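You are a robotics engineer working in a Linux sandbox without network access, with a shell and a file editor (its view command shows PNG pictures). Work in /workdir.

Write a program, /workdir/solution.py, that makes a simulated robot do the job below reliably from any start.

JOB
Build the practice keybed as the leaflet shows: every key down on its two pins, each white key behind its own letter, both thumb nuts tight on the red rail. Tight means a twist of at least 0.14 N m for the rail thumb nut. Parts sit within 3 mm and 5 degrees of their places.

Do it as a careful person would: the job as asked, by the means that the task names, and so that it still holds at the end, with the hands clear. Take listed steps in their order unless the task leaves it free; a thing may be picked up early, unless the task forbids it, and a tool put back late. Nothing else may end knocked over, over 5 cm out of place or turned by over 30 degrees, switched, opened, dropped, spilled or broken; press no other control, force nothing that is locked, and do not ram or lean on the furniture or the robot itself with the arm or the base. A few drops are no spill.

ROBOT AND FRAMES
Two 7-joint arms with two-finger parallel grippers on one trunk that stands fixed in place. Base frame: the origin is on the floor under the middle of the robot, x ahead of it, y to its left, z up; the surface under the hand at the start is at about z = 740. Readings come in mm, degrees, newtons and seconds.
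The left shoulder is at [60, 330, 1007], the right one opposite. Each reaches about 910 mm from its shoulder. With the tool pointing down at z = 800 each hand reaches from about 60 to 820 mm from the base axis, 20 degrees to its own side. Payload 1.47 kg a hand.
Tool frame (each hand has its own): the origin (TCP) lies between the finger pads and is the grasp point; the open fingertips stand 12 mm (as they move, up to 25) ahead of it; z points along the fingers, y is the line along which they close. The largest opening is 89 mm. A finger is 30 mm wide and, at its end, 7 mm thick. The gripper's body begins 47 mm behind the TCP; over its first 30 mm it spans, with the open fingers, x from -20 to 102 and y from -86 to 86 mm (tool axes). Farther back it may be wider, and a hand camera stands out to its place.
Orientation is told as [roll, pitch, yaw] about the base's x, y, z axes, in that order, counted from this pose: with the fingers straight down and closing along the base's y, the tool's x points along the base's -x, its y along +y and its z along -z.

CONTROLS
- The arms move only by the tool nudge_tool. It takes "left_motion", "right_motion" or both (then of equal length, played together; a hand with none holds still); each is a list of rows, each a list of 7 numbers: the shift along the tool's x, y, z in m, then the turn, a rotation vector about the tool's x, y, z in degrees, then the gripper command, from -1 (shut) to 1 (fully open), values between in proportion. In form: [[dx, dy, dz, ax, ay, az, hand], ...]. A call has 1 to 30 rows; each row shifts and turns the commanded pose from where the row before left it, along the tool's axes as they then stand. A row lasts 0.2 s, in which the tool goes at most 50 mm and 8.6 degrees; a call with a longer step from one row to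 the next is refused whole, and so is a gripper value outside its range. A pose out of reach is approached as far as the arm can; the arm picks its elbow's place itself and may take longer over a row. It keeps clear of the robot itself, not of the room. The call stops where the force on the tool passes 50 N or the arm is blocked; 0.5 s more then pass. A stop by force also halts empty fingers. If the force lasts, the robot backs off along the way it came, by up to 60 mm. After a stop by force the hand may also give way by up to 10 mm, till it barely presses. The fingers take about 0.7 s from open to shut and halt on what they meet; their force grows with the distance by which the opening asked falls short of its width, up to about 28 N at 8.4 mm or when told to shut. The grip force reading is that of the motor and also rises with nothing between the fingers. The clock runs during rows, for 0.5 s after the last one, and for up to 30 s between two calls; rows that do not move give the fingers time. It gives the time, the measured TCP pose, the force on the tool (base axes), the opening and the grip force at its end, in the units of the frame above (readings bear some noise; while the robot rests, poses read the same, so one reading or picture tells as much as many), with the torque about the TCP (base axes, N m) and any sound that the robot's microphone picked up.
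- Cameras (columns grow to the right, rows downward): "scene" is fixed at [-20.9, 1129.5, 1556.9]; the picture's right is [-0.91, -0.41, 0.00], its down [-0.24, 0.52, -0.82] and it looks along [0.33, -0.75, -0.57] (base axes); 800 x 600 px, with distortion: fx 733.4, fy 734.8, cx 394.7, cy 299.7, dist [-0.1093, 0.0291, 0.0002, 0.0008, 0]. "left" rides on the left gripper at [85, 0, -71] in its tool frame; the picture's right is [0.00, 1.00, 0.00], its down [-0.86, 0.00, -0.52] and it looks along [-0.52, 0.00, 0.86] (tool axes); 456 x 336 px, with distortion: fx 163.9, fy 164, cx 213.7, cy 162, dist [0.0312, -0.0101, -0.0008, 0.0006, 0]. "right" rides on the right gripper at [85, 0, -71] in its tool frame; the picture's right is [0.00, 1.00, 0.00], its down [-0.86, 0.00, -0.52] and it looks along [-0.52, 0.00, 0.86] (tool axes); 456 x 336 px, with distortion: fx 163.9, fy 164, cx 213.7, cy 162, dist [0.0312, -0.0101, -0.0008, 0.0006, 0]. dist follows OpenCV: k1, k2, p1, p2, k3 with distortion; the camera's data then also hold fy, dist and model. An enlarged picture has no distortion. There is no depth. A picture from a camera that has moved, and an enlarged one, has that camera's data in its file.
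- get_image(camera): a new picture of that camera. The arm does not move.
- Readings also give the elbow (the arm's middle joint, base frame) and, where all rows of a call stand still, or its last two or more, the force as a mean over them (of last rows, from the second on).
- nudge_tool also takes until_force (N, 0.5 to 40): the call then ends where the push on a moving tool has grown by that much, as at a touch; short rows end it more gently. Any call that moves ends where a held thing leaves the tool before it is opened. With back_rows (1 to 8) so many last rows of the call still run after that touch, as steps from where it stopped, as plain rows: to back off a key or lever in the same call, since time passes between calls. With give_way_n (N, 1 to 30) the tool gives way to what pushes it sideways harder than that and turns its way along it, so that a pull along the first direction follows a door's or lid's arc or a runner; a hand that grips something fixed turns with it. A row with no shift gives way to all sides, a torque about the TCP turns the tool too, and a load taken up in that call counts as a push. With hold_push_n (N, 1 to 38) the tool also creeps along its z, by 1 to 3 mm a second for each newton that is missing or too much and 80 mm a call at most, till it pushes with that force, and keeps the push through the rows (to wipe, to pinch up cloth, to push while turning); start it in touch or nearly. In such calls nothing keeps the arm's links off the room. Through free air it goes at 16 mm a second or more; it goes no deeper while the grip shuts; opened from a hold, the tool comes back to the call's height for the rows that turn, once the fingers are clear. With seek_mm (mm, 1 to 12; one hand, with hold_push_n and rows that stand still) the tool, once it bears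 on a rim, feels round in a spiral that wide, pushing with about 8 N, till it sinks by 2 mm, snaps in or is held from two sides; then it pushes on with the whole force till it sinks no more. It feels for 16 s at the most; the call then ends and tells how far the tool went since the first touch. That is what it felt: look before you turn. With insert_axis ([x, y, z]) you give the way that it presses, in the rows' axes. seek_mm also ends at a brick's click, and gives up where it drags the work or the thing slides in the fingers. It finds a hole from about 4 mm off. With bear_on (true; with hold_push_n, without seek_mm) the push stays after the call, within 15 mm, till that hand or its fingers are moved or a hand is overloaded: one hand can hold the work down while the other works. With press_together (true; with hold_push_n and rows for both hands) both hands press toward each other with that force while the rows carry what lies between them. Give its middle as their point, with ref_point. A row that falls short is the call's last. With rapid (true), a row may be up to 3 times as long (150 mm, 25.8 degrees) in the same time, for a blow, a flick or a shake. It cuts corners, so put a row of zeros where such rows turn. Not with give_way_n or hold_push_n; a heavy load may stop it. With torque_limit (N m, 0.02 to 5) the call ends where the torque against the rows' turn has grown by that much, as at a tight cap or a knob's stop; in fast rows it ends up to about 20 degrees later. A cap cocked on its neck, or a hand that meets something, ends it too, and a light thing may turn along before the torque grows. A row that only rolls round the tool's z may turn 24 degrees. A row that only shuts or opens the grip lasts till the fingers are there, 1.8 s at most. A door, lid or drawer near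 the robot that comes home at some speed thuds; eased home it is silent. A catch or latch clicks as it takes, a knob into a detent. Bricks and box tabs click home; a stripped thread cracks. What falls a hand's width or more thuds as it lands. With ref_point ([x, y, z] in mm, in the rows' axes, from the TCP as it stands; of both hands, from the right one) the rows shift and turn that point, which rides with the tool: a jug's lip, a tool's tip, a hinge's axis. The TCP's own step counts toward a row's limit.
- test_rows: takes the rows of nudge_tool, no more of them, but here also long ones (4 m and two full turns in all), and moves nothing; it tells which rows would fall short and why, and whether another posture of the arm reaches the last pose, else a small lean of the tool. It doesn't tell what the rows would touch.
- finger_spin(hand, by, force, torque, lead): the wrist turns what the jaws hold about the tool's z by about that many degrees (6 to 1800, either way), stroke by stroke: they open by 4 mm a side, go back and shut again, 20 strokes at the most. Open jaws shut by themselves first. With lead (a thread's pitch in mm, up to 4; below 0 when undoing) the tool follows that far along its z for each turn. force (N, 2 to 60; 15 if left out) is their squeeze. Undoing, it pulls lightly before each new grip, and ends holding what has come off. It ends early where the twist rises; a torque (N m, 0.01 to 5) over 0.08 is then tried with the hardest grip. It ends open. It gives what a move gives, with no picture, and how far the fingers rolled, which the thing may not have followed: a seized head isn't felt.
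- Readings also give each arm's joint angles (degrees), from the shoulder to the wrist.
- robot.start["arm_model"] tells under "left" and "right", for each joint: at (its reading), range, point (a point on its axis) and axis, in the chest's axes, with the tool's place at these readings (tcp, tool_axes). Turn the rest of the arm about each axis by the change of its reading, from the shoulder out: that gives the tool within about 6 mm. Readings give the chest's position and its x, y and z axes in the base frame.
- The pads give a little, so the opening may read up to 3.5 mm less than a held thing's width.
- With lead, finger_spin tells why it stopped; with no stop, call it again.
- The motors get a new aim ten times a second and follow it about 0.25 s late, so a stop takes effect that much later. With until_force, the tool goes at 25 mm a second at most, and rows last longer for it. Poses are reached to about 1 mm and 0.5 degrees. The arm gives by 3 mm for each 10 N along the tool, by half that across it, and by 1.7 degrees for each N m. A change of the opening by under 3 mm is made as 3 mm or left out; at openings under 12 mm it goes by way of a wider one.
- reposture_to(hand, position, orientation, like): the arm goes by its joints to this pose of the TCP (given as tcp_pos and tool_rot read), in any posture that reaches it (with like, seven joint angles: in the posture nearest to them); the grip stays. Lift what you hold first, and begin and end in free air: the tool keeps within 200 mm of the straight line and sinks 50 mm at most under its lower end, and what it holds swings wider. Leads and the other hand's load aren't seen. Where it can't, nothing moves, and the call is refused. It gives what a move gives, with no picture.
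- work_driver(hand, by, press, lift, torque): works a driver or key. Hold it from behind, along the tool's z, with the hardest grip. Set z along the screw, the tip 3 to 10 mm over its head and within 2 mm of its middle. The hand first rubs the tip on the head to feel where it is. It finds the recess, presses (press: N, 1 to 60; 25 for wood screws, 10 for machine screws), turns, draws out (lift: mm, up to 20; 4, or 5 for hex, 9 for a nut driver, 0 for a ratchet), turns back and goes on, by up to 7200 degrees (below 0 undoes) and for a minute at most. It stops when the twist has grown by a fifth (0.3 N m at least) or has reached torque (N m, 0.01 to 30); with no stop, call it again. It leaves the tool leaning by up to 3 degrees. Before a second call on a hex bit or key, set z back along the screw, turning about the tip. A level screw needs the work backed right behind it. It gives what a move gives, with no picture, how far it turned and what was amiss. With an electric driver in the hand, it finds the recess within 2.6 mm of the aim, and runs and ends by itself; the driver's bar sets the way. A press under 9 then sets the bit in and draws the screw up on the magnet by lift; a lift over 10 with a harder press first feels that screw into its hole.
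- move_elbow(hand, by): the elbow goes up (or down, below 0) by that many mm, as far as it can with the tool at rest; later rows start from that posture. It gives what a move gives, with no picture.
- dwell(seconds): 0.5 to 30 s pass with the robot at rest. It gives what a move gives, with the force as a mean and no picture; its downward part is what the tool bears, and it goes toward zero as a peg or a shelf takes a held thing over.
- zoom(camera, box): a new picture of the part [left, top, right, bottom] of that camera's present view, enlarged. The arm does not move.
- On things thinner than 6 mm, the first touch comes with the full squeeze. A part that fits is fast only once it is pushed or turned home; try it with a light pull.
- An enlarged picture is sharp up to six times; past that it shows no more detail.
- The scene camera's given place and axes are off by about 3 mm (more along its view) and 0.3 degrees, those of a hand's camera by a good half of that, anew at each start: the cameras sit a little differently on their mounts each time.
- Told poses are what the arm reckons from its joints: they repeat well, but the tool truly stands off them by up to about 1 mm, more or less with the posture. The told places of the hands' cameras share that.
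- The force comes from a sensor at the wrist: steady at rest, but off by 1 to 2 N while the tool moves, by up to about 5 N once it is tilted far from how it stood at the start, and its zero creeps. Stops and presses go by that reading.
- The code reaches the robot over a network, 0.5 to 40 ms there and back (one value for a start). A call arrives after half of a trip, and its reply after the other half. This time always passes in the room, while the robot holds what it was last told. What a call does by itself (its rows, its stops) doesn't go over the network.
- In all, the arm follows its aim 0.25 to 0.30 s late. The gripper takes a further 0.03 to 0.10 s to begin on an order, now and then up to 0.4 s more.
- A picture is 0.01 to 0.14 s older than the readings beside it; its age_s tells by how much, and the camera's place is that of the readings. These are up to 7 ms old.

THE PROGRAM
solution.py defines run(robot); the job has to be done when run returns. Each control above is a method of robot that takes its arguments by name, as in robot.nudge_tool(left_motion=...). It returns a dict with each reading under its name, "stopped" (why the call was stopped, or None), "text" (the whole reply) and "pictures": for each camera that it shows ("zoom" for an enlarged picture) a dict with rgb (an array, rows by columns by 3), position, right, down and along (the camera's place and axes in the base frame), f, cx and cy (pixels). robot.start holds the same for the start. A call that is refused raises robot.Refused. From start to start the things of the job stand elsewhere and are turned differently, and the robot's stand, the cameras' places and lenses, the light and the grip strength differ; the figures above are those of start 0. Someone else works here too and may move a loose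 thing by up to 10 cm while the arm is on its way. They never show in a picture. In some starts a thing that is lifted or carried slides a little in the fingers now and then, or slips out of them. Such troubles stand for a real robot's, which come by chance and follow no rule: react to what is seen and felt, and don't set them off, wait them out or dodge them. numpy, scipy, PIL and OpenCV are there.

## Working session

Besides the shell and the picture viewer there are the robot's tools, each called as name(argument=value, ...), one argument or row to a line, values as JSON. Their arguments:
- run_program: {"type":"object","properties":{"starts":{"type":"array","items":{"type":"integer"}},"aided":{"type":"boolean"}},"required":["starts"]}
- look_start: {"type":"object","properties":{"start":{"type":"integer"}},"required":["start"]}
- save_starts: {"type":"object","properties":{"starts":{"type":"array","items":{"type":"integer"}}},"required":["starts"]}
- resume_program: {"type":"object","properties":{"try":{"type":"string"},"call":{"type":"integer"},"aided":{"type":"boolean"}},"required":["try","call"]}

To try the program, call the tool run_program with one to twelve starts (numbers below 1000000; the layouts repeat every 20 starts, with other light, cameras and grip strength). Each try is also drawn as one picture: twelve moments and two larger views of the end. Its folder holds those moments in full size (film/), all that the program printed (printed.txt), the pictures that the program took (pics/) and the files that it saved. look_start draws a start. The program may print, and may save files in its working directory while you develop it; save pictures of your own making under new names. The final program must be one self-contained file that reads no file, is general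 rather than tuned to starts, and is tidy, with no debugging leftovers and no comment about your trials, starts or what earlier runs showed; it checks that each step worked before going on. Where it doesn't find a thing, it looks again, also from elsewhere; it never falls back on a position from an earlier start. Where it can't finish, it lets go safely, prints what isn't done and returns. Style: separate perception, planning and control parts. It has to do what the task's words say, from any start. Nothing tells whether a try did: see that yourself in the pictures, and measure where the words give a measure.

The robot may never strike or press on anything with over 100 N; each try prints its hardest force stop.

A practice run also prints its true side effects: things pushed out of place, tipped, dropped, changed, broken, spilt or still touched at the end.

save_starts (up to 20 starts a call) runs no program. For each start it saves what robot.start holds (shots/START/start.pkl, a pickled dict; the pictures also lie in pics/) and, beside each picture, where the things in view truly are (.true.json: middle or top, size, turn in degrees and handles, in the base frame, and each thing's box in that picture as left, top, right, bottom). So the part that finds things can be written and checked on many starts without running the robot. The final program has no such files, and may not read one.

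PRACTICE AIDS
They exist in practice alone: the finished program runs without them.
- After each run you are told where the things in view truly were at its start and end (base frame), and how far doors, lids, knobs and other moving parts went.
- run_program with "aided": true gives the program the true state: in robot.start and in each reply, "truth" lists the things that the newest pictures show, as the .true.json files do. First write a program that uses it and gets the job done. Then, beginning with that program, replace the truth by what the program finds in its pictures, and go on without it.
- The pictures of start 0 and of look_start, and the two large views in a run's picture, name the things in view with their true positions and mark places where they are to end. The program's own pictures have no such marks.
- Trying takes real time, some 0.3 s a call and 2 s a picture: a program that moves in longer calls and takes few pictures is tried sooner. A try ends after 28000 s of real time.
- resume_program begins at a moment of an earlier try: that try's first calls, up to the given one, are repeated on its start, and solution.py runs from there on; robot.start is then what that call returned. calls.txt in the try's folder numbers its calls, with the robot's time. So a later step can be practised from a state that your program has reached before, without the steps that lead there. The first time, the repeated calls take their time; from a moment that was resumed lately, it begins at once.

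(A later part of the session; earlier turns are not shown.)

run_program(
  starts=[20,33,36,37,38,39],
)

```text
start 20: the program ran to its end; ended at 1706 s after 711 calls; force stops 0; side effects: none; picture: runs/030_start20/film.png
truly, at the start (base frame, mm): key frame middle [413.0, 75.0, 788.0], turned -90.0 degrees; low c piano key middle [310.0, 305.0, 761.0], turned -94.0 degrees; d piano key middle [310.0, -267.0, 761.0], turned -89.0 degrees; e piano key middle [310.0, -99.0, 761.0], turned -93.0 degrees; f piano key middle [483.0, -155.0, 761.0], turned -86.0 degrees; g piano key middle [310.0, 249.0, 761.0], turned -90.0 degrees; a piano key middle [483.0, 305.0, 761.0], turned -94.0 degrees; b piano key middle [310.0, 417.0, 761.0], turned -89.0 degrees; high c piano key middle [310.0, -211.0, 761.0], turned -91.0 degrees; sharp piano key middle [483.0, 249.0, 766.0], turned -89.0 degrees; sharp piano key middle [310.0, 361.0, 766.0], turned -88.0 degrees; sharp piano key middle [483.0, 361.0, 766.0], turned -91.0 degrees; sharp piano key middle [310.0, -155.0, 766.0], turned -90.0 degrees; sharp piano key middle [483.0, -99.0, 766.0], turned -89.0 degrees; cheek block middle [489.0, 452.0, 769.0], turned 92.0 degrees; cheek block middle [450.0, -309.0, 769.0], turned -3.0 degrees
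truly, at the end (base frame, mm): key frame middle [411.0, 73.0, 788.0], turned -92.0 degrees; low c piano key middle [425.0, 155.0, 785.0], turned -92.0 degrees; d piano key middle [424.0, 131.0, 785.0], turned -92.0 degrees; e piano key middle [423.0, 108.0, 785.0], turned -92.0 degrees; f piano key middle [423.0, 84.0, 785.0], turned -92.0 degrees; g piano key middle [422.0, 61.0, 785.0], turned -92.0 degrees; a piano key middle [421.0, 37.0, 785.0], turned -92.0 degrees; b piano key middle [420.0, 14.0, 785.0], turned -92.0 degrees; high c piano key middle [420.0, -10.0, 785.0], turned -92.0 degrees; sharp piano key middle [448.0, 144.0, 790.0], turned -92.0 degrees; sharp piano key middle [444.0, 22.0, 790.0], turned -92.0 degrees; sharp piano key middle [446.0, 75.0, 790.0], turned -92.0 degrees; sharp piano key middle [445.0, 48.0, 790.0], turned -92.0 degrees; sharp piano key middle [447.0, 116.0, 790.0], turned -92.0 degrees; cheek block middle [418.0, -36.0, 786.0], turned 88.0 degrees; cheek block middle [425.0, 181.0, 786.0], turned 88.0 degrees
right thumb nut: the part slipped out of the fingers
right thumb nut: the thumb nut does not lie as was thought
right thumb nut: the right thumb nut is not down on its seat
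right thumb nut: the fingers did not close on the thumb nut
right thumb nut: the part slipped out of the fingers
right thumb nut: the right thumb nut is not down on its seat
right thumb nut: the part slipped out of the fingers
right thumb nut: no hand gets at the thumb nut
right thumb nut: no hand gets at the thumb nut
Stopped: the right thumb nut could not be fitted
Not done: right thumb nut

start 33: the program ran to its end; ended at 1658 s after 619 calls; force stops 0; side effects: none; picture: runs/030_start33/film.png
truly, at the start (base frame, mm): key frame middle [413.0, 25.0, 788.0], turned -90.0 degrees; low c piano key middle [310.0, 255.0, 761.0], turned -94.0 degrees; d piano key middle [310.0, -317.0, 761.0], turned -89.0 degrees; e piano key middle [310.0, -149.0, 761.0], turned -93.0 degrees; f piano key middle [483.0, -205.0, 761.0], turned -86.0 degrees; g piano key middle [310.0, 199.0, 761.0], turned -90.0 degrees; a piano key middle [483.0, 255.0, 761.0], turned -94.0 degrees; b piano key middle [310.0, 367.0, 761.0], turned -89.0 degrees; high c piano key middle [310.0, -261.0, 761.0], turned -91.0 degrees; sharp piano key middle [483.0, 199.0, 766.0], turned -89.0 degrees; sharp piano key middle [310.0, 311.0, 766.0], turned -88.0 degrees; sharp piano key middle [483.0, 311.0, 766.0], turned -91.0 degrees; sharp piano key middle [310.0, -205.0, 766.0], turned -90.0 degrees; sharp piano key middle [483.0, -149.0, 766.0], turned -89.0 degrees; cheek block middle [551.0, 408.0, 770.0], turned -170.0 degrees; cheek block middle [483.0, -317.0, 769.0], turned -90.0 degrees
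truly, at the end (base frame, mm): key frame middle [412.0, 23.0, 788.0], turned -92.0 degrees; low c piano key middle [425.0, 105.0, 785.0], turned -91.0 degrees; d piano key middle [424.0, 81.0, 785.0], turned -91.0 degrees; e piano key middle [424.0, 58.0, 785.0], turned -91.0 degrees; f piano key middle [424.0, 34.0, 785.0], turned -92.0 degrees; g piano key middle [423.0, 11.0, 785.0], turned -91.0 degrees; a piano key middle [422.0, -13.0, 785.0], turned -91.0 degrees; b piano key middle [421.0, -36.0, 785.0], turned -91.0 degrees; high c piano key middle [420.0, -60.0, 785.0], turned -91.0 degrees; sharp piano key middle [448.0, 67.0, 790.0], turned -91.0 degrees; sharp piano key middle [446.0, -29.0, 790.0], turned -91.0 degrees; sharp piano key middle [447.0, 25.0, 790.0], turned -92.0 degrees; sharp piano key middle [446.0, -2.0, 790.0], turned -92.0 degrees; sharp piano key middle [449.0, 94.0, 790.0], turned -92.0 degrees; cheek block middle [419.0, -86.0, 786.0], turned 88.0 degrees; cheek block middle [425.0, 131.0, 786.0], turned -92.0 degrees
low C key: the part slipped out of the fingers
right thumb nut: the right thumb nut is not down on its seat
right thumb nut: the right thumb nut is not down on its seat
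right thumb nut: the fingers did not close on the thumb nut
The keybed is built.

start 36: the program ran to its end; ended at 1099 s after 565 calls; force stops 0; side effects: none; picture: runs/030_start36/film.png
truly, at the start (base frame, mm): key frame middle [460.0, 184.0, 788.0], turned -90.0 degrees; low c piano key middle [356.0, 414.0, 761.0], turned -94.0 degrees; d piano key middle [350.0, -182.0, 761.0], turned 126.0 degrees; e piano key middle [357.0, 10.0, 761.0], turned -93.0 degrees; f piano key middle [530.0, -46.0, 761.0], turned -86.0 degrees; g piano key middle [356.0, 358.0, 761.0], turned -90.0 degrees; a piano key middle [529.0, 414.0, 761.0], turned -94.0 degrees; b piano key middle [356.0, 526.0, 761.0], turned -89.0 degrees; high c piano key middle [357.0, -102.0, 761.0], turned -91.0 degrees; sharp piano key middle [529.0, 358.0, 766.0], turned -89.0 degrees; sharp piano key middle [356.0, 470.0, 766.0], turned -88.0 degrees; sharp piano key middle [529.0, 470.0, 766.0], turned -91.0 degrees; sharp piano key middle [357.0, -46.0, 766.0], turned -90.0 degrees; sharp piano key middle [530.0, 10.0, 766.0], turned -89.0 degrees; cheek block middle [563.0, 521.0, 769.0], turned 95.0 degrees; cheek block middle [593.0, -194.0, 769.0], turned -107.0 degrees
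truly, at the end (base frame, mm): key frame middle [460.0, 184.0, 788.0], turned -90.0 degrees; low c piano key middle [470.0, 265.0, 785.0], turned -90.0 degrees; d piano key middle [469.0, 242.0, 785.0], turned -90.0 degrees; e piano key middle [469.0, 219.0, 785.0], turned -90.0 degrees; f piano key middle [471.0, 195.0, 785.0], turned -90.0 degrees; g piano key middle [471.0, 172.0, 785.0], turned -90.0 degrees; a piano key middle [470.0, 149.0, 785.0], turned -90.0 degrees; b piano key middle [470.0, 125.0, 785.0], turned -90.0 degrees; high c piano key middle [470.0, 101.0, 785.0], turned -90.0 degrees; sharp piano key middle [493.0, 256.0, 790.0], turned -90.0 degrees; sharp piano key middle [494.0, 187.0, 790.0], turned -90.0 degrees; sharp piano key middle [388.0, 359.0, 758.0], turned -90.0 degrees; sharp piano key middle [494.0, 160.0, 790.0], turned -90.0 degrees; sharp piano key middle [494.0, 228.0, 790.0], turned -90.0 degrees; cheek block middle [563.0, 521.0, 769.0], turned 95.0 degrees; cheek block middle [593.0, -194.0, 769.0], turned -107.0 degrees
F key: the F key is no longer where it was
F sharp: the part slipped out of the fingers
A sharp: the fingers did not close on the sharp
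A sharp: the fingers did not close on the sharp
A sharp: the fingers did not close on the sharp
A sharp: the fingers did not close on the sharp
A sharp: the fingers did not close on the sharp
A sharp: the fingers did not close on the sharp
Stopped: the A sharp could not be fitted
Not done: A sharp, left cheek block, right cheek block, rail, left thumb nut, right thumb nut

start 37: the program ran to its end; ended at 842 s after 496 calls; force stops 0; side effects: none; picture: runs/030_start37/film.png
truly, at the start (base frame, mm): key frame middle [513.0, 125.0, 788.0], turned -90.0 degrees; low c piano key middle [410.0, 355.0, 761.0], turned -94.0 degrees; d piano key middle [410.0, -217.0, 761.0], turned -89.0 degrees; e piano key middle [410.0, -49.0, 761.0], turned -93.0 degrees; f piano key middle [583.0, -105.0, 761.0], turned -86.0 degrees; g piano key middle [410.0, 299.0, 761.0], turned -90.0 degrees; a piano key middle [583.0, 355.0, 761.0], turned -94.0 degrees; b piano key middle [410.0, 467.0, 761.0], turned -89.0 degrees; high c piano key middle [410.0, -161.0, 761.0], turned -91.0 degrees; sharp piano key middle [583.0, 299.0, 766.0], turned -89.0 degrees; sharp piano key middle [410.0, 411.0, 766.0], turned -88.0 degrees; sharp piano key middle [583.0, 411.0, 766.0], turned -91.0 degrees; sharp piano key middle [410.0, -105.0, 766.0], turned -90.0 degrees; sharp piano key middle [583.0, -49.0, 766.0], turned -89.0 degrees; cheek block middle [663.0, 500.0, 770.0], turned 53.0 degrees; cheek block middle [554.0, -253.0, 769.0], turned -134.0 degrees
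truly, at the end (base frame, mm): key frame middle [513.0, 125.0, 788.0], turned -90.0 degrees; low c piano key middle [522.0, 207.0, 785.0], turned -90.0 degrees; d piano key middle [523.0, 184.0, 785.0], turned -90.0 degrees; e piano key middle [523.0, 161.0, 785.0], turned -90.0 degrees; f piano key middle [524.0, 137.0, 785.0], turned -90.0 degrees; g piano key middle [524.0, 114.0, 785.0], turned -90.0 degrees; a piano key middle [523.0, 90.0, 785.0], turned -90.0 degrees; b piano key middle [523.0, 67.0, 785.0], turned -90.0 degrees; high c piano key middle [524.0, 43.0, 785.0], turned -90.0 degrees; sharp piano key middle [547.0, 198.0, 790.0], turned -90.0 degrees; sharp piano key middle [548.0, 75.0, 790.0], turned -90.0 degrees; sharp piano key middle [547.0, 170.0, 790.0], turned -90.0 degrees; sharp piano key middle [547.0, 128.0, 790.0], turned -90.0 degrees; sharp piano key middle [548.0, 102.0, 790.0], turned -90.0 degrees; cheek block middle [522.0, 234.0, 786.0], turned -90.0 degrees; cheek block middle [523.0, 17.0, 786.0], turned -90.0 degrees
The keybed is built.

start 38: the program ran to its end; ended at 816 s after 490 calls; force stops 0; side effects: none; picture: runs/030_start38/film.png
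truly, at the start (base frame, mm): key frame middle [463.0, 125.0, 788.0], turned -90.0 degrees; low c piano key middle [360.0, 355.0, 761.0], turned -94.0 degrees; d piano key middle [360.0, -217.0, 761.0], turned -89.0 degrees; e piano key middle [329.0, -55.0, 761.0], turned 88.0 degrees; f piano key middle [533.0, -105.0, 761.0], turned -86.0 degrees; g piano key middle [360.0, 299.0, 761.0], turned -90.0 degrees; a piano key middle [533.0, 355.0, 761.0], turned -94.0 degrees; b piano key middle [360.0, 467.0, 761.0], turned -89.0 degrees; high c piano key middle [360.0, -161.0, 761.0], turned -91.0 degrees; sharp piano key middle [533.0, 299.0, 766.0], turned -89.0 degrees; sharp piano key middle [360.0, 411.0, 766.0], turned -88.0 degrees; sharp piano key middle [533.0, 411.0, 766.0], turned -91.0 degrees; sharp piano key middle [360.0, -105.0, 766.0], turned -90.0 degrees; sharp piano key middle [533.0, -49.0, 766.0], turned -89.0 degrees; cheek block middle [521.0, 519.0, 767.0], turned 52.0 degrees; cheek block middle [533.0, -217.0, 769.0], turned -90.0 degrees
truly, at the end (base frame, mm): key frame middle [463.0, 125.0, 788.0], turned -90.0 degrees; low c piano key middle [473.0, 207.0, 785.0], turned -90.0 degrees; d piano key middle [474.0, 184.0, 785.0], turned -90.0 degrees; e piano key middle [474.0, 161.0, 785.0], turned -90.0 degrees; f piano key middle [474.0, 137.0, 785.0], turned -90.0 degrees; g piano key middle [474.0, 114.0, 785.0], turned -90.0 degrees; a piano key middle [474.0, 90.0, 785.0], turned -90.0 degrees; b piano key middle [474.0, 67.0, 785.0], turned -90.0 degrees; high c piano key middle [474.0, 43.0, 785.0], turned -90.0 degrees; sharp piano key middle [497.0, 198.0, 790.0], turned -90.0 degrees; sharp piano key middle [498.0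, 75.0, 790.0], turned -90.0 degrees; sharp piano key middle [497.0, 128.0, 790.0], turned -90.0 degrees; sharp piano key middle [498.0, 102.0, 790.0], turned -90.0 degrees; sharp piano key middle [498.0, 170.0, 790.0], turned -89.0 degrees; cheek block middle [473.0, 17.0, 786.0], turned -90.0 degrees; cheek block middle [472.0, 234.0, 786.0], turned -89.0 degrees
The keybed is built.

start 39: the program ran to its end; ended at 3457 s after 852 calls; force stops 0; side effects: none; picture: runs/030_start39/film.png
truly, at the start (base frame, mm): key frame middle [515.0, 48.0, 788.0], turned -84.0 degrees; low c piano key middle [436.0, 290.0, 761.0], turned -91.0 degrees; d piano key middle [464.0, -281.0, 761.0], turned -86.0 degrees; e piano key middle [456.0, -113.0, 761.0], turned -90.0 degrees; f piano key middle [632.0, -161.0, 761.0], turned -83.0 degrees; g piano key middle [439.0, 234.0, 761.0], turned -87.0 degrees; a piano key middle [609.0, 299.0, 761.0], turned -91.0 degrees; b piano key middle [431.0, 402.0, 761.0], turned -86.0 degrees; high c piano key middle [446.0, -219.0, 761.0], turned -98.0 degrees; sharp piano key middle [594.0, 226.0, 766.0], turned -96.0 degrees; sharp piano key middle [434.0, 346.0, 766.0], turned -85.0 degrees; sharp piano key middle [607.0, 355.0, 766.0], turned -88.0 degrees; sharp piano key middle [459.0, -169.0, 766.0], turned -87.0 degrees; sharp piano key middle [629.0, -105.0, 766.0], turned -86.0 degrees; cheek block middle [664.0, 397.0, 769.0], turned 95.0 degrees; cheek block middle [716.0, -269.0, 769.0], turned -82.0 degrees
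truly, at the end (base frame, mm): key frame middle [515.0, 47.0, 788.0], turned -85.0 degrees; low c piano key middle [518.0, 129.0, 785.0], turned -85.0 degrees; d piano key middle [520.0, 106.0, 785.0], turned -85.0 degrees; e piano key middle [522.0, 82.0, 785.0], turned -85.0 degrees; f piano key middle [525.0, 59.0, 785.0], turned -85.0 degrees; g piano key middle [526.0, 35.0, 785.0], turned -85.0 degrees; a piano key middle [528.0, 12.0, 785.0], turned -85.0 degrees; b piano key middle [530.0, -11.0, 785.0], turned -85.0 degrees; high c piano key middle [531.0, -34.0, 785.0], turned -85.0 degrees; sharp piano key middle [546.0, 94.0, 790.0], turned -86.0 degrees; sharp piano key middle [544.0, 122.0, 790.0], turned -86.0 degrees; sharp piano key middle [549.0, 52.0, 790.0], turned -86.0 degrees; sharp piano key middle [551.0, 26.0, 790.0], turned -85.0 degrees; sharp piano key middle [553.0, -1.0, 790.0], turned -85.0 degrees; cheek block middle [515.0, 155.0, 786.0], turned 94.0 degrees; cheek block middle [533.0, -60.0, 786.0], turned -85.0 degrees
D key: the D key is no longer where it was
F key: the part slipped out of the fingers
left thumb nut: the left thumb nut is not down on its seat
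right thumb nut: the right thumb nut is not down on its seat
right thumb nut: the right thumb nut is not down on its seat
right thumb nut: the right thumb nut is not down on its seat
right thumb nut: the right thumb nut is not down on its seat
right thumb nut: the right thumb nut is not down on its seat
right thumb nut: the right thumb nut is not down on its seat
Stopped: the right thumb nut could not be fitted
Not done: right thumb nut
```

```bash
cd /workdir; ls runs/030_start39 | head; ls runs/030_start39/pics | head -12 | tr '\n' ' '; ls runs/030_start39/pics | wc -l; cat runs/030_start39/pics/$(ls runs/030_start39/pics | grep json | sed -n 12p) | tr -d ' \n' | cut -c1-900; echo; head -12 runs/030_start39/calls.txt | tr '\n' ';'; echo; for s in 20 33 39; do echo "--$s"; grep -n "finger_spin" runs/030_start$s/calls.txt | awk '{printf "%s@%s ", $1, $2}' | sed 's/[0-9]*://g'; echo; done
```

```text
calls.txt
film
film.png
pics
printed.txt
solution.py
000_left.json 000_left.png 000_right.json 000_right.png 000_scene.json 000_scene.png 002_zoom.json 002_zoom.png 004_zoom.json 004_zoom.png 009_zoom.json 009_zoom.png 494
{"position":[370.3,48.9,1062.1],"right":[0.0003,1.0,0.0002],"down":[0.8557,-0.0003,0.5175],"along":[0.5175,0.0001,-0.8557],"f":298.6,"cx":211.0,"cy":288.4,"age_s":0.077}

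1 0.8 s nudge_tool;2 0.9 s zoom;3 1.8 s nudge_tool;4 1.8 s zoom;5 4.2 s nudge_tool;6 4.2 s test_rows;7 5.6 s nudge_tool;8 5.6 s zoom;9 5.7 s zoom;10 5.8 s zoom;11 5.8 s zoom;12 7.2 s test_rows;
--20
472@574.3 474@644.7 476@678.2 571@879.2 573@955.4 585@1042.7 586@1114.6 587@1139.0 604@1191.5 660@1331.4 662@1407.3 674@1492.6 675@1564.1 676@1607.0 
--33
479@578.0 481@654.9 507@744.5 509@821.6 521@896.8 522@967.1 523@1023.9 552@1141.3 554@1217.8 566@1305.5 567@1377.2 568@1418.6 585@1456.5 610@1563.9 612@1624.3 614@1648.1 
--39
525@671.6 527@741.1 529@761.1 541@839.6 542@910.4 543@940.2 572@1066.6 574@1144.5 611@1244.1 613@1319.2 625@1406.0 626@1477.2 627@1520.4 653@1625.9 655@1685.9 657@1708.1 669@1792.5 670@1863.5 671@1905.8 696@2009.2 698@2084.9 710@2168.6 711@2239.4 712@2281.9 737@2380.2 739@2455.3 751@2541.3 752@2611.9 753@2654.6 783@2757.4 785@2832.5 797@2916.5 798@2987.9 799@3049.9 828@3162.4 830@3237.1 842@3317.9 843@3389.4 844@3431.9 
```

```bash
cd /workdir; ls; ls src dev; wc -l src/*; ls runs | tail -12
```

```text
dev
log.txt
pics
runs
shots
solution.py
src
start0
dev:
ba.py
base.py
colstat.py
debug.py
e1.py
e2.py
gather.py
geo.py
lib.py
mk.sh
mont.py
resid.py
x_drop.py
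x_elbow.py
x_nut.py
x_nut2.py
x_slip.py
x_track.py
x_undo.py

src:
10_geometry.py
20_parts.py
30_perception.py
40_planning.py
50_control.py
60_job.py
  126 src/10_geometry.py
  339 src/20_parts.py
  629 src/30_perception.py
  292 src/40_planning.py
  146 src/50_control.py
  396 src/60_job.py
 1928 total
027_start10
027_start3
027_start8
027_start9
028_start12
029_start12
030_start20
030_start33
030_start36
030_start37
030_start38
030_start39
```

```bash
cd /workdir; cat src/60_job.py
```

```text
# ======================================================================================
# The job
# ======================================================================================

WIDE_VIEW = (-0.8, -1.0, 0.8, 0.3), 1.8
CLOSE_VIEW = (-0.7, -0.95, 0.7, 0.55), 2.0
SEATED, ON_ITS_PINS, NEAR_SEAT = 2.5, 8.3, 14.0
NUT_TORQUE = 0.22


class Builder:
    """Carries out the leaflet's steps in their order, and checks each."""

    ATTEMPTS = 12

    def __init__(self, robot):
        self.robot = robot
        self.hands = {side: Hand(robot, side) for side in SIDES}
        self.active = self.hands["left"]
        self.scene = Scene()
        self.planner = Planner(self.scene)
        self.failed_grips = []

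    # ---- Getting about ----

    def other(self, hand):
        return next(other for other in self.hands.values() if other is not hand)

    def route(self, hand, goal):
        return self.planner.route(hand.side, hand.place, goal, hand.body, hand.yaw)

    def park(self, hand):
        if distance(hand.place, parking(hand.side)) > 20:
            self.follow(hand, self.route(hand, parking(hand.side)))

    def follow(self, hand, path):
        if path is None:
            raise Mishap(f"the {hand.side} hand finds no way there")
        hand.move(*path)

    def way(self, hand, goal, onward=()):
        """Gives the hand the floor; a route to the goal that its arm can follow, and on, or None."""
        self.park(self.other(hand))
        self.active = hand
        path = self.route(hand, goal)
        if path is None or hand.can_follow([*path, *onward]):
            return path
        self.follow(hand, self.route(hand, self.planner.drawn_in(hand.side, hand.body)))
        path = self.route(hand, goal)
        return path if path and hand.can_follow([*path, *onward]) else None

    def travel(self, hand, goal):
        self.follow(hand, self.way(hand, goal))

    def nearest_hand(self, place):
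        return self.hands[min(SIDES, key=lambda side: from_shoulder(side, place)[0])]

    # ---- Looking ----

    def look_from(self, station):
        hand = self.nearest_hand(station)
        self.travel(hand, aimed(hand.side, station))
        return hand.view(*WIDE_VIEW)

    def prepare(self):
        for hand in self.hands.values():
            hand.take_working_posture()
            hand.set_fingers(FULL_OPENING)
            for _ in range(3):
                if hand.camera.calibrate(hand.place):
                    break
                hand.move(shifted(hand.place, x=-25, z=15))

    def search_frame(self):
        for station in stations(self.scene):
            view = self.look_from(at_height(station, self.scene.level + 330))
            if self.scene.find_frame(view, self.active.burden):
                return
        raise Mishap("the frame is not to be seen")

    def survey(self):
        self.search_frame()
        views = []
        for station in stations(self.scene)[:3]:
            views.append(self.look_from(station))
            if len(views) == 1:
                self.scene.find_frame(views[0])
            self.scene.find_parts(views[-1], KINDS)
        self.scene.find_leaflet(views)
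        self.scene.note_mat()

    def look_over(self, station, kind):
        """Brings what is known of the loose parts up to date, and looks for a fallen one of that kind."""
        scene, view = self.scene, self.look_from(station)
        scene.review(view)
        scene.find_parts(view, scene.missing())
        for stray in scene.strays([view], kind)[:2] if kind in scene.missing() else ():
            if kind in scene.missing():
                closer = self.look_from(second_station(stray.place, scene.level, view.eye))
                scene.admit(scene.strays([closer, view], kind, [stray]))

    def search(self, kind):
        """Looks from one station after another while a part of that kind is missing."""
        for station in stations(self.scene):
            if kind not in self.scene.missing():
                break
            self.look_over(station, kind)
        if not self.scene.items(kind):
            raise Mishap(f"the {kind.name} is not to be seen")

    # ---- Taking and laying down ----

    def feasible(self, pick):
        """Whether there is room for the pick and the arm reaches all of its way."""
        if not self.planner.set_opening(pick):
            return False
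        onward = []
        if pick.seat is not None:
            target = self.scene.frame @ pick.seat @ pick.hold.place
            body = hand_solid(pick.opening) + pick.load.solid
            onward = self.planner.route(pick.side, pick.grip, target, body)
        turns = [pick.grip @ pose(yaw=turn) for turn in (-3, 3)]
        return onward is not None and self.way(self.hands[pick.side], pick.grip, turns + onward) is not None

    def failures(self, pick):
        return sum(distance(pick.grip, grip) < 8 for grip in self.failed_grips)

    def picks(self, step):
        """All the ways to take the step's part, untried ones first; then those to clear its neighbours."""
        places = {side: hand.place for side, hand in self.hands.items()}
        items = self.scene.next_items(step.kind)
        picks = (self.planner.direct_picks(step, places)[:24] + self.planner.tipping_picks(items)
                 + self.planner.relay_picks(items))
        yield from sorted(picks, key=self.failures)
        yield from self.planner.relay_picks(self.scene.neighbours(items))

    def choose_pick(self, step):
        for pick in self.picks(step):
            if self.feasible(pick):
                return pick
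        self.scene.loose = [item for item in self.scene.loose if item.kind is not step.kind]
        raise Mishap(f"no hand gets at the {step.kind.name}")

    def take(self, pick):
        hand, item = self.hands[pick.side], pick.item
        hand.asked = pick.opening
        self.travel(hand, shifted(pick.grip, z=LOOK_GAP + item.kind.depth))
        expected = item.place
        if not self.scene.refresh(hand.view(*CLOSE_VIEW), item, either_way_up=item.kind is NUT):
            raise Mishap(f"the {item.kind.name} is no longer where it was")
        if displacement(item.kind, expected, item.place) > 20:
            raise Mishap(f"the {item.kind.name} does not lie as was thought")
        self.scene.loose.remove(item)
        try:
            self.close_in(hand, pick)
            if self.scene.is_on_stud(item):
                hand.unscrew(2 * NUT_TORQUE)
            hand.lift(20)
        except Mishap:
            self.failed_grips.append(pick.grip)
            raise
        self.failed_grips.clear()

    def close_in(self, hand, pick):
        hand.move(pick.grip @ pose(z=pick.item.kind.depth + 12))
        if hand.probe(pick.grip, stride=4) > 2.5:
            raise Mishap(f"the fingers met something at the {pick.item.kind.name}")
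        hand.grasp(pick.load)

    def set_down(self, hand, step):
        """Lays the held part on a free spot of the mat."""
        load, leeway = hand.load, 12
        for place in self.planner.set_downs(hand.side, load, step)[:8]:
            goal = place @ inverse(load.place)
            path = self.way(hand, shifted(goal, z=30), [goal])
            if path:
                hand.move(*path)
                if hand.probe(shifted(goal, z=-4)) < leeway:
                    self.scene.loose.append(Item(load.kind, place, 1.0))
                    hand.release(play=8)
                    hand.lift(20)
                    return
                # An early touch on several spots means that the part hangs lower than was thought.
                leeway += 8
        raise Mishap(f"there is no free spot for the {load.kind.name}")

    def tip_over(self, hand, lean):
        """Leans the hand until the nut in it is past its balance, and lets it settle on the mat."""
        kind = hand.load.kind
        for goal in self.planner.tippings(hand.side, hand.load, lean)[:12]:
            path = self.way(hand, shifted(goal, z=20), [goal])
            if path:
                hand.move(*path)
                hand.probe(goal)
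                hand.release(play=12)
                hand.lift(40)
                return self.look_over(station_over(goal, self.scene.level, 180), kind)
        raise Mishap(f"there is no room to turn the {kind.name} up")

    def hand_over(self, giver, hold):
        """Passes a part that lay on its side to the other hand, which holds it a quarter turned."""
        taker, load = self.other(giver), giver.load
        self.travel(giver, pose(370, 0, self.scene.level + 150, roll=-45 * SIDES[giver.side]))
        pick = Pick(taker.side, Item(load.kind, giver.place @ load.place, 1.0), hold)
        taker.asked = hold.width + 24
        ready = pick.grip @ pose(z=LOOK_GAP + load.kind.depth)
        taker.move(ready @ pose(z=70), ready)
        cover = hand_solid(giver.opening).placed(giver.place)
        seen = fit([taker.view(*CLOSE_VIEW)], load.kind.shape, pick.item.place, (3, 3, 3, 1, 2, 2), cover)
        if seen.quality > LIKELY:
            pick.item.place = seen.place
        try:
            self.close_in(taker, pick)
        except Mishap:
            taker.move(ready @ pose(z=70))
            raise
        giver.release(play=20)
        giver.move(giver.place @ pose(z=70), stride=20)
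        return taker

    # ---- Fitting ----

    def line_up(self, hand, step, seat):
        """Brings the held part just above its pins, by views that show both."""
        load = hand.load
        for _ in range(6):
            view = hand.view(*CLOSE_VIEW)
            held = find_held(view, load.kind, hand.place, hand.place @ load.place)
            if held.quality < POSSIBLE:
                raise Mishap(f"the {load.kind.name} does not sit well in the fingers")
            load.place = inverse(hand.place) @ held.place
            if not self.scene.find_frame(view, hand.burden):
                self.search_frame()
                raise Mishap("the frame is no longer where it was")
            hover = self.planner.hover(step, seat)
            goal, miss = hover @ inverse(load.place), displacement(load.kind, held.place, hover)
            if miss < 2.5:
                return hand.settle(goal)
            hand.move(*([at_height(goal, hand.place[2, 3])] if miss > 20 else []), goal)

    def lower(self, hand, step, seat):
        """Lowers the held part over its pins, and lets go of it there."""
        goal = self.planner.hover(step, seat) @ inverse(hand.load.place)
        self.travel(hand, self.planner.raised(goal, hand.body))
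        for offset in (0, 0, -1.2, 1.2):
            self.line_up(hand, step, pose(x=offset) @ seat)
            hover = hand.place
            left = hand.probe(shifted(hover, z=-self.planner.descent(step, hand.load, hover)))
            if left < 2 or self.scene.height(step, hand.place @ hand.load.place) < ON_ITS_PINS:
                return
            hand.move(hover, stride=7)
        raise Mishap(f"the {step.name} does not go over its pins")

    def look_at_seat(self, hand, step):
        """The part on the step's seat as the hand sees it, or None if there is none."""
        view = hand.view(*CLOSE_VIEW)
        self.scene.find_frame(view, step.kind.shape.solid.placed(self.scene.seat(step)))
        seen = self.scene.find_seated(view, step)
        return seen if seen.trust > LIKELY else None

    def press(self, hand, item):
        """Presses gently on the middle of a part with the shut fingers."""
        start = hand.place
        top = levelled(item.place @ pose(z=item.kind.points[:, 2].max())) @ pose(z=FINGERTIP)
        top = top @ pose(yaw=heading(start) - heading(top))
        hand.asked = 0.0
        hand.move(at_height(top, start[2, 3]), shifted(top, z=8))
        hand.probe(shifted(top, z=-15))
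        hand.move(at_height(top, start[2, 3]), start)

    def is_seated(self, hand, step):
        """Whether the part is down on its seat; if it is only near it, it counts as loose."""
        seen = self.look_at_seat(hand, step)
        if seen and step.kind is not NUT and SEATED < self.scene.miss(step, seen) < NEAR_SEAT:
            self.press(hand, seen)
            seen = self.look_at_seat(hand, step)
        if seen and self.scene.miss(step, seen) > SEATED:
            self.scene.loose.append(seen)
        return seen is not None and self.scene.miss(step, seen) <= SEATED

    def withdraw(self, hand, step):
        hand.lift(15 + LOOK_GAP)
        if not self.is_seated(hand, step):
            raise Mishap(f"the {step.name} is not down on its seat")

    def fit_part(self, hand, step, seat):
        self.lower(hand, step, seat)
        hand.release()
        self.withdraw(hand, step)

    def screw_on(self, hand, step, seat):
        """Sets the nut on its stud and spins it down until it is tight."""
        self.lower(hand, step, seat)
        load = hand.load
        if not hand.tighten(NUT_TORQUE):
            hand.grasp(load)
            hand.unscrew(2 * NUT_TORQUE)
            hand.lift(20)
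            raise Mishap(f"the {step.name} does not run down its thread and tighten")
        self.withdraw(hand, step)

    def advance(self, step):
        """Takes a part of the step's kind, and fits it or lays it where it can be fitted from."""
        self.search(step.kind)
        pick = self.choose_pick(step)
        hand = self.hands[pick.side]
        self.take(pick)
        if pick.lean:
            self.tip_over(hand, pick.lean)
        elif pick.seat is None:
            self.set_down(self.hand_over(hand, pick.onward) if pick.onward else hand, step)
        else:
            (self.screw_on if step.kind is NUT else self.fit_part)(hand, step, pick.seat)
            self.scene.built.append(step)

    # ---- Putting things right ----

    def recover(self, step):
        """Empties the hands after a mishap, and looks where it happened."""
        scene, place = self.scene, self.active.place
        for hand in self.hands.values():
            if hand.load:
                self.set_down(hand, step)
        if step.kind is NUT and NUT in scene.missing() and distance(place, scene.seat(step)) < 120:
            seen = self.look_at_seat(self.hand_above(step), step)
            scene.admit([seen] if seen and seen.trust > SURE else [])
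        if any(map(scene.is_on_stud, scene.loose)):
            return
        self.look_over(station_over(place, scene.level, 230), step.kind)
        near = [item for item in scene.items(step.kind) if scene.miss(step, item) < NEAR_SEAT]
        if near and step.kind is not NUT:
            scene.loose.remove(near[0])
            if self.is_seated(self.hand_above(step), step):
                scene.built.append(step)

    def hand_above(self, step):
        """Brings a hand to where it has a close view of the step's seat."""
        above = self.scene.seat(step) @ step.kind.hold().place @ pose(z=15 + LOOK_GAP)
        hand = self.hands[min(SIDES, key=lambda side: strain(side, above))]
        self.travel(hand, above)
        return hand

    def carry_out(self, step):
        troubled = False
        for _ in range(self.ATTEMPTS):
            try:
                if troubled:
                    self.recover(step)
                troubled = False
                if step not in self.scene.built:
                    self.advance(step)
            except Mishap as mishap:
                print(f"{step.name}: {mishap}")
                troubled = True
            if step in self.scene.built:
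                return
        raise Mishap(f"the {step.name} could not be fitted")

    def build(self):
        self.prepare()
        self.survey()
        for step in STEPS:
            self.carry_out(step)

    def let_go(self, hand):
        """Lays the held part on the mat or, failing that, on whatever is under it."""
        try:
            self.set_down(hand, STEPS[len(self.scene.built)])
        except Mishap:
            if hand.load:
                hand.probe(at_height(hand.place, self.scene.level))
                hand.release(play=30)

    def finish(self):
        """Leaves both hands empty and clear of the work."""
        for hand in sorted(self.hands.values(), key=lambda hand: hand is not self.active):
            try:
                if hand.load:
                    self.let_go(hand)
                self.park(hand)
            except (Mishap, self.robot.Refused) as trouble:
                print(f"The {hand.side} hand is not parked: {trouble}")


def run(robot):
    builder = Builder(robot)
    try:
        builder.build()
    except (Mishap, robot.Refused) as trouble:
        print(f"Stopped: {trouble}")
    finally:
        builder.finish()
        undone = [step.name for step in STEPS if step not in builder.scene.built]
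        print("Not done: " + ", ".join(undone) if undone else "The keybed is built.")
```

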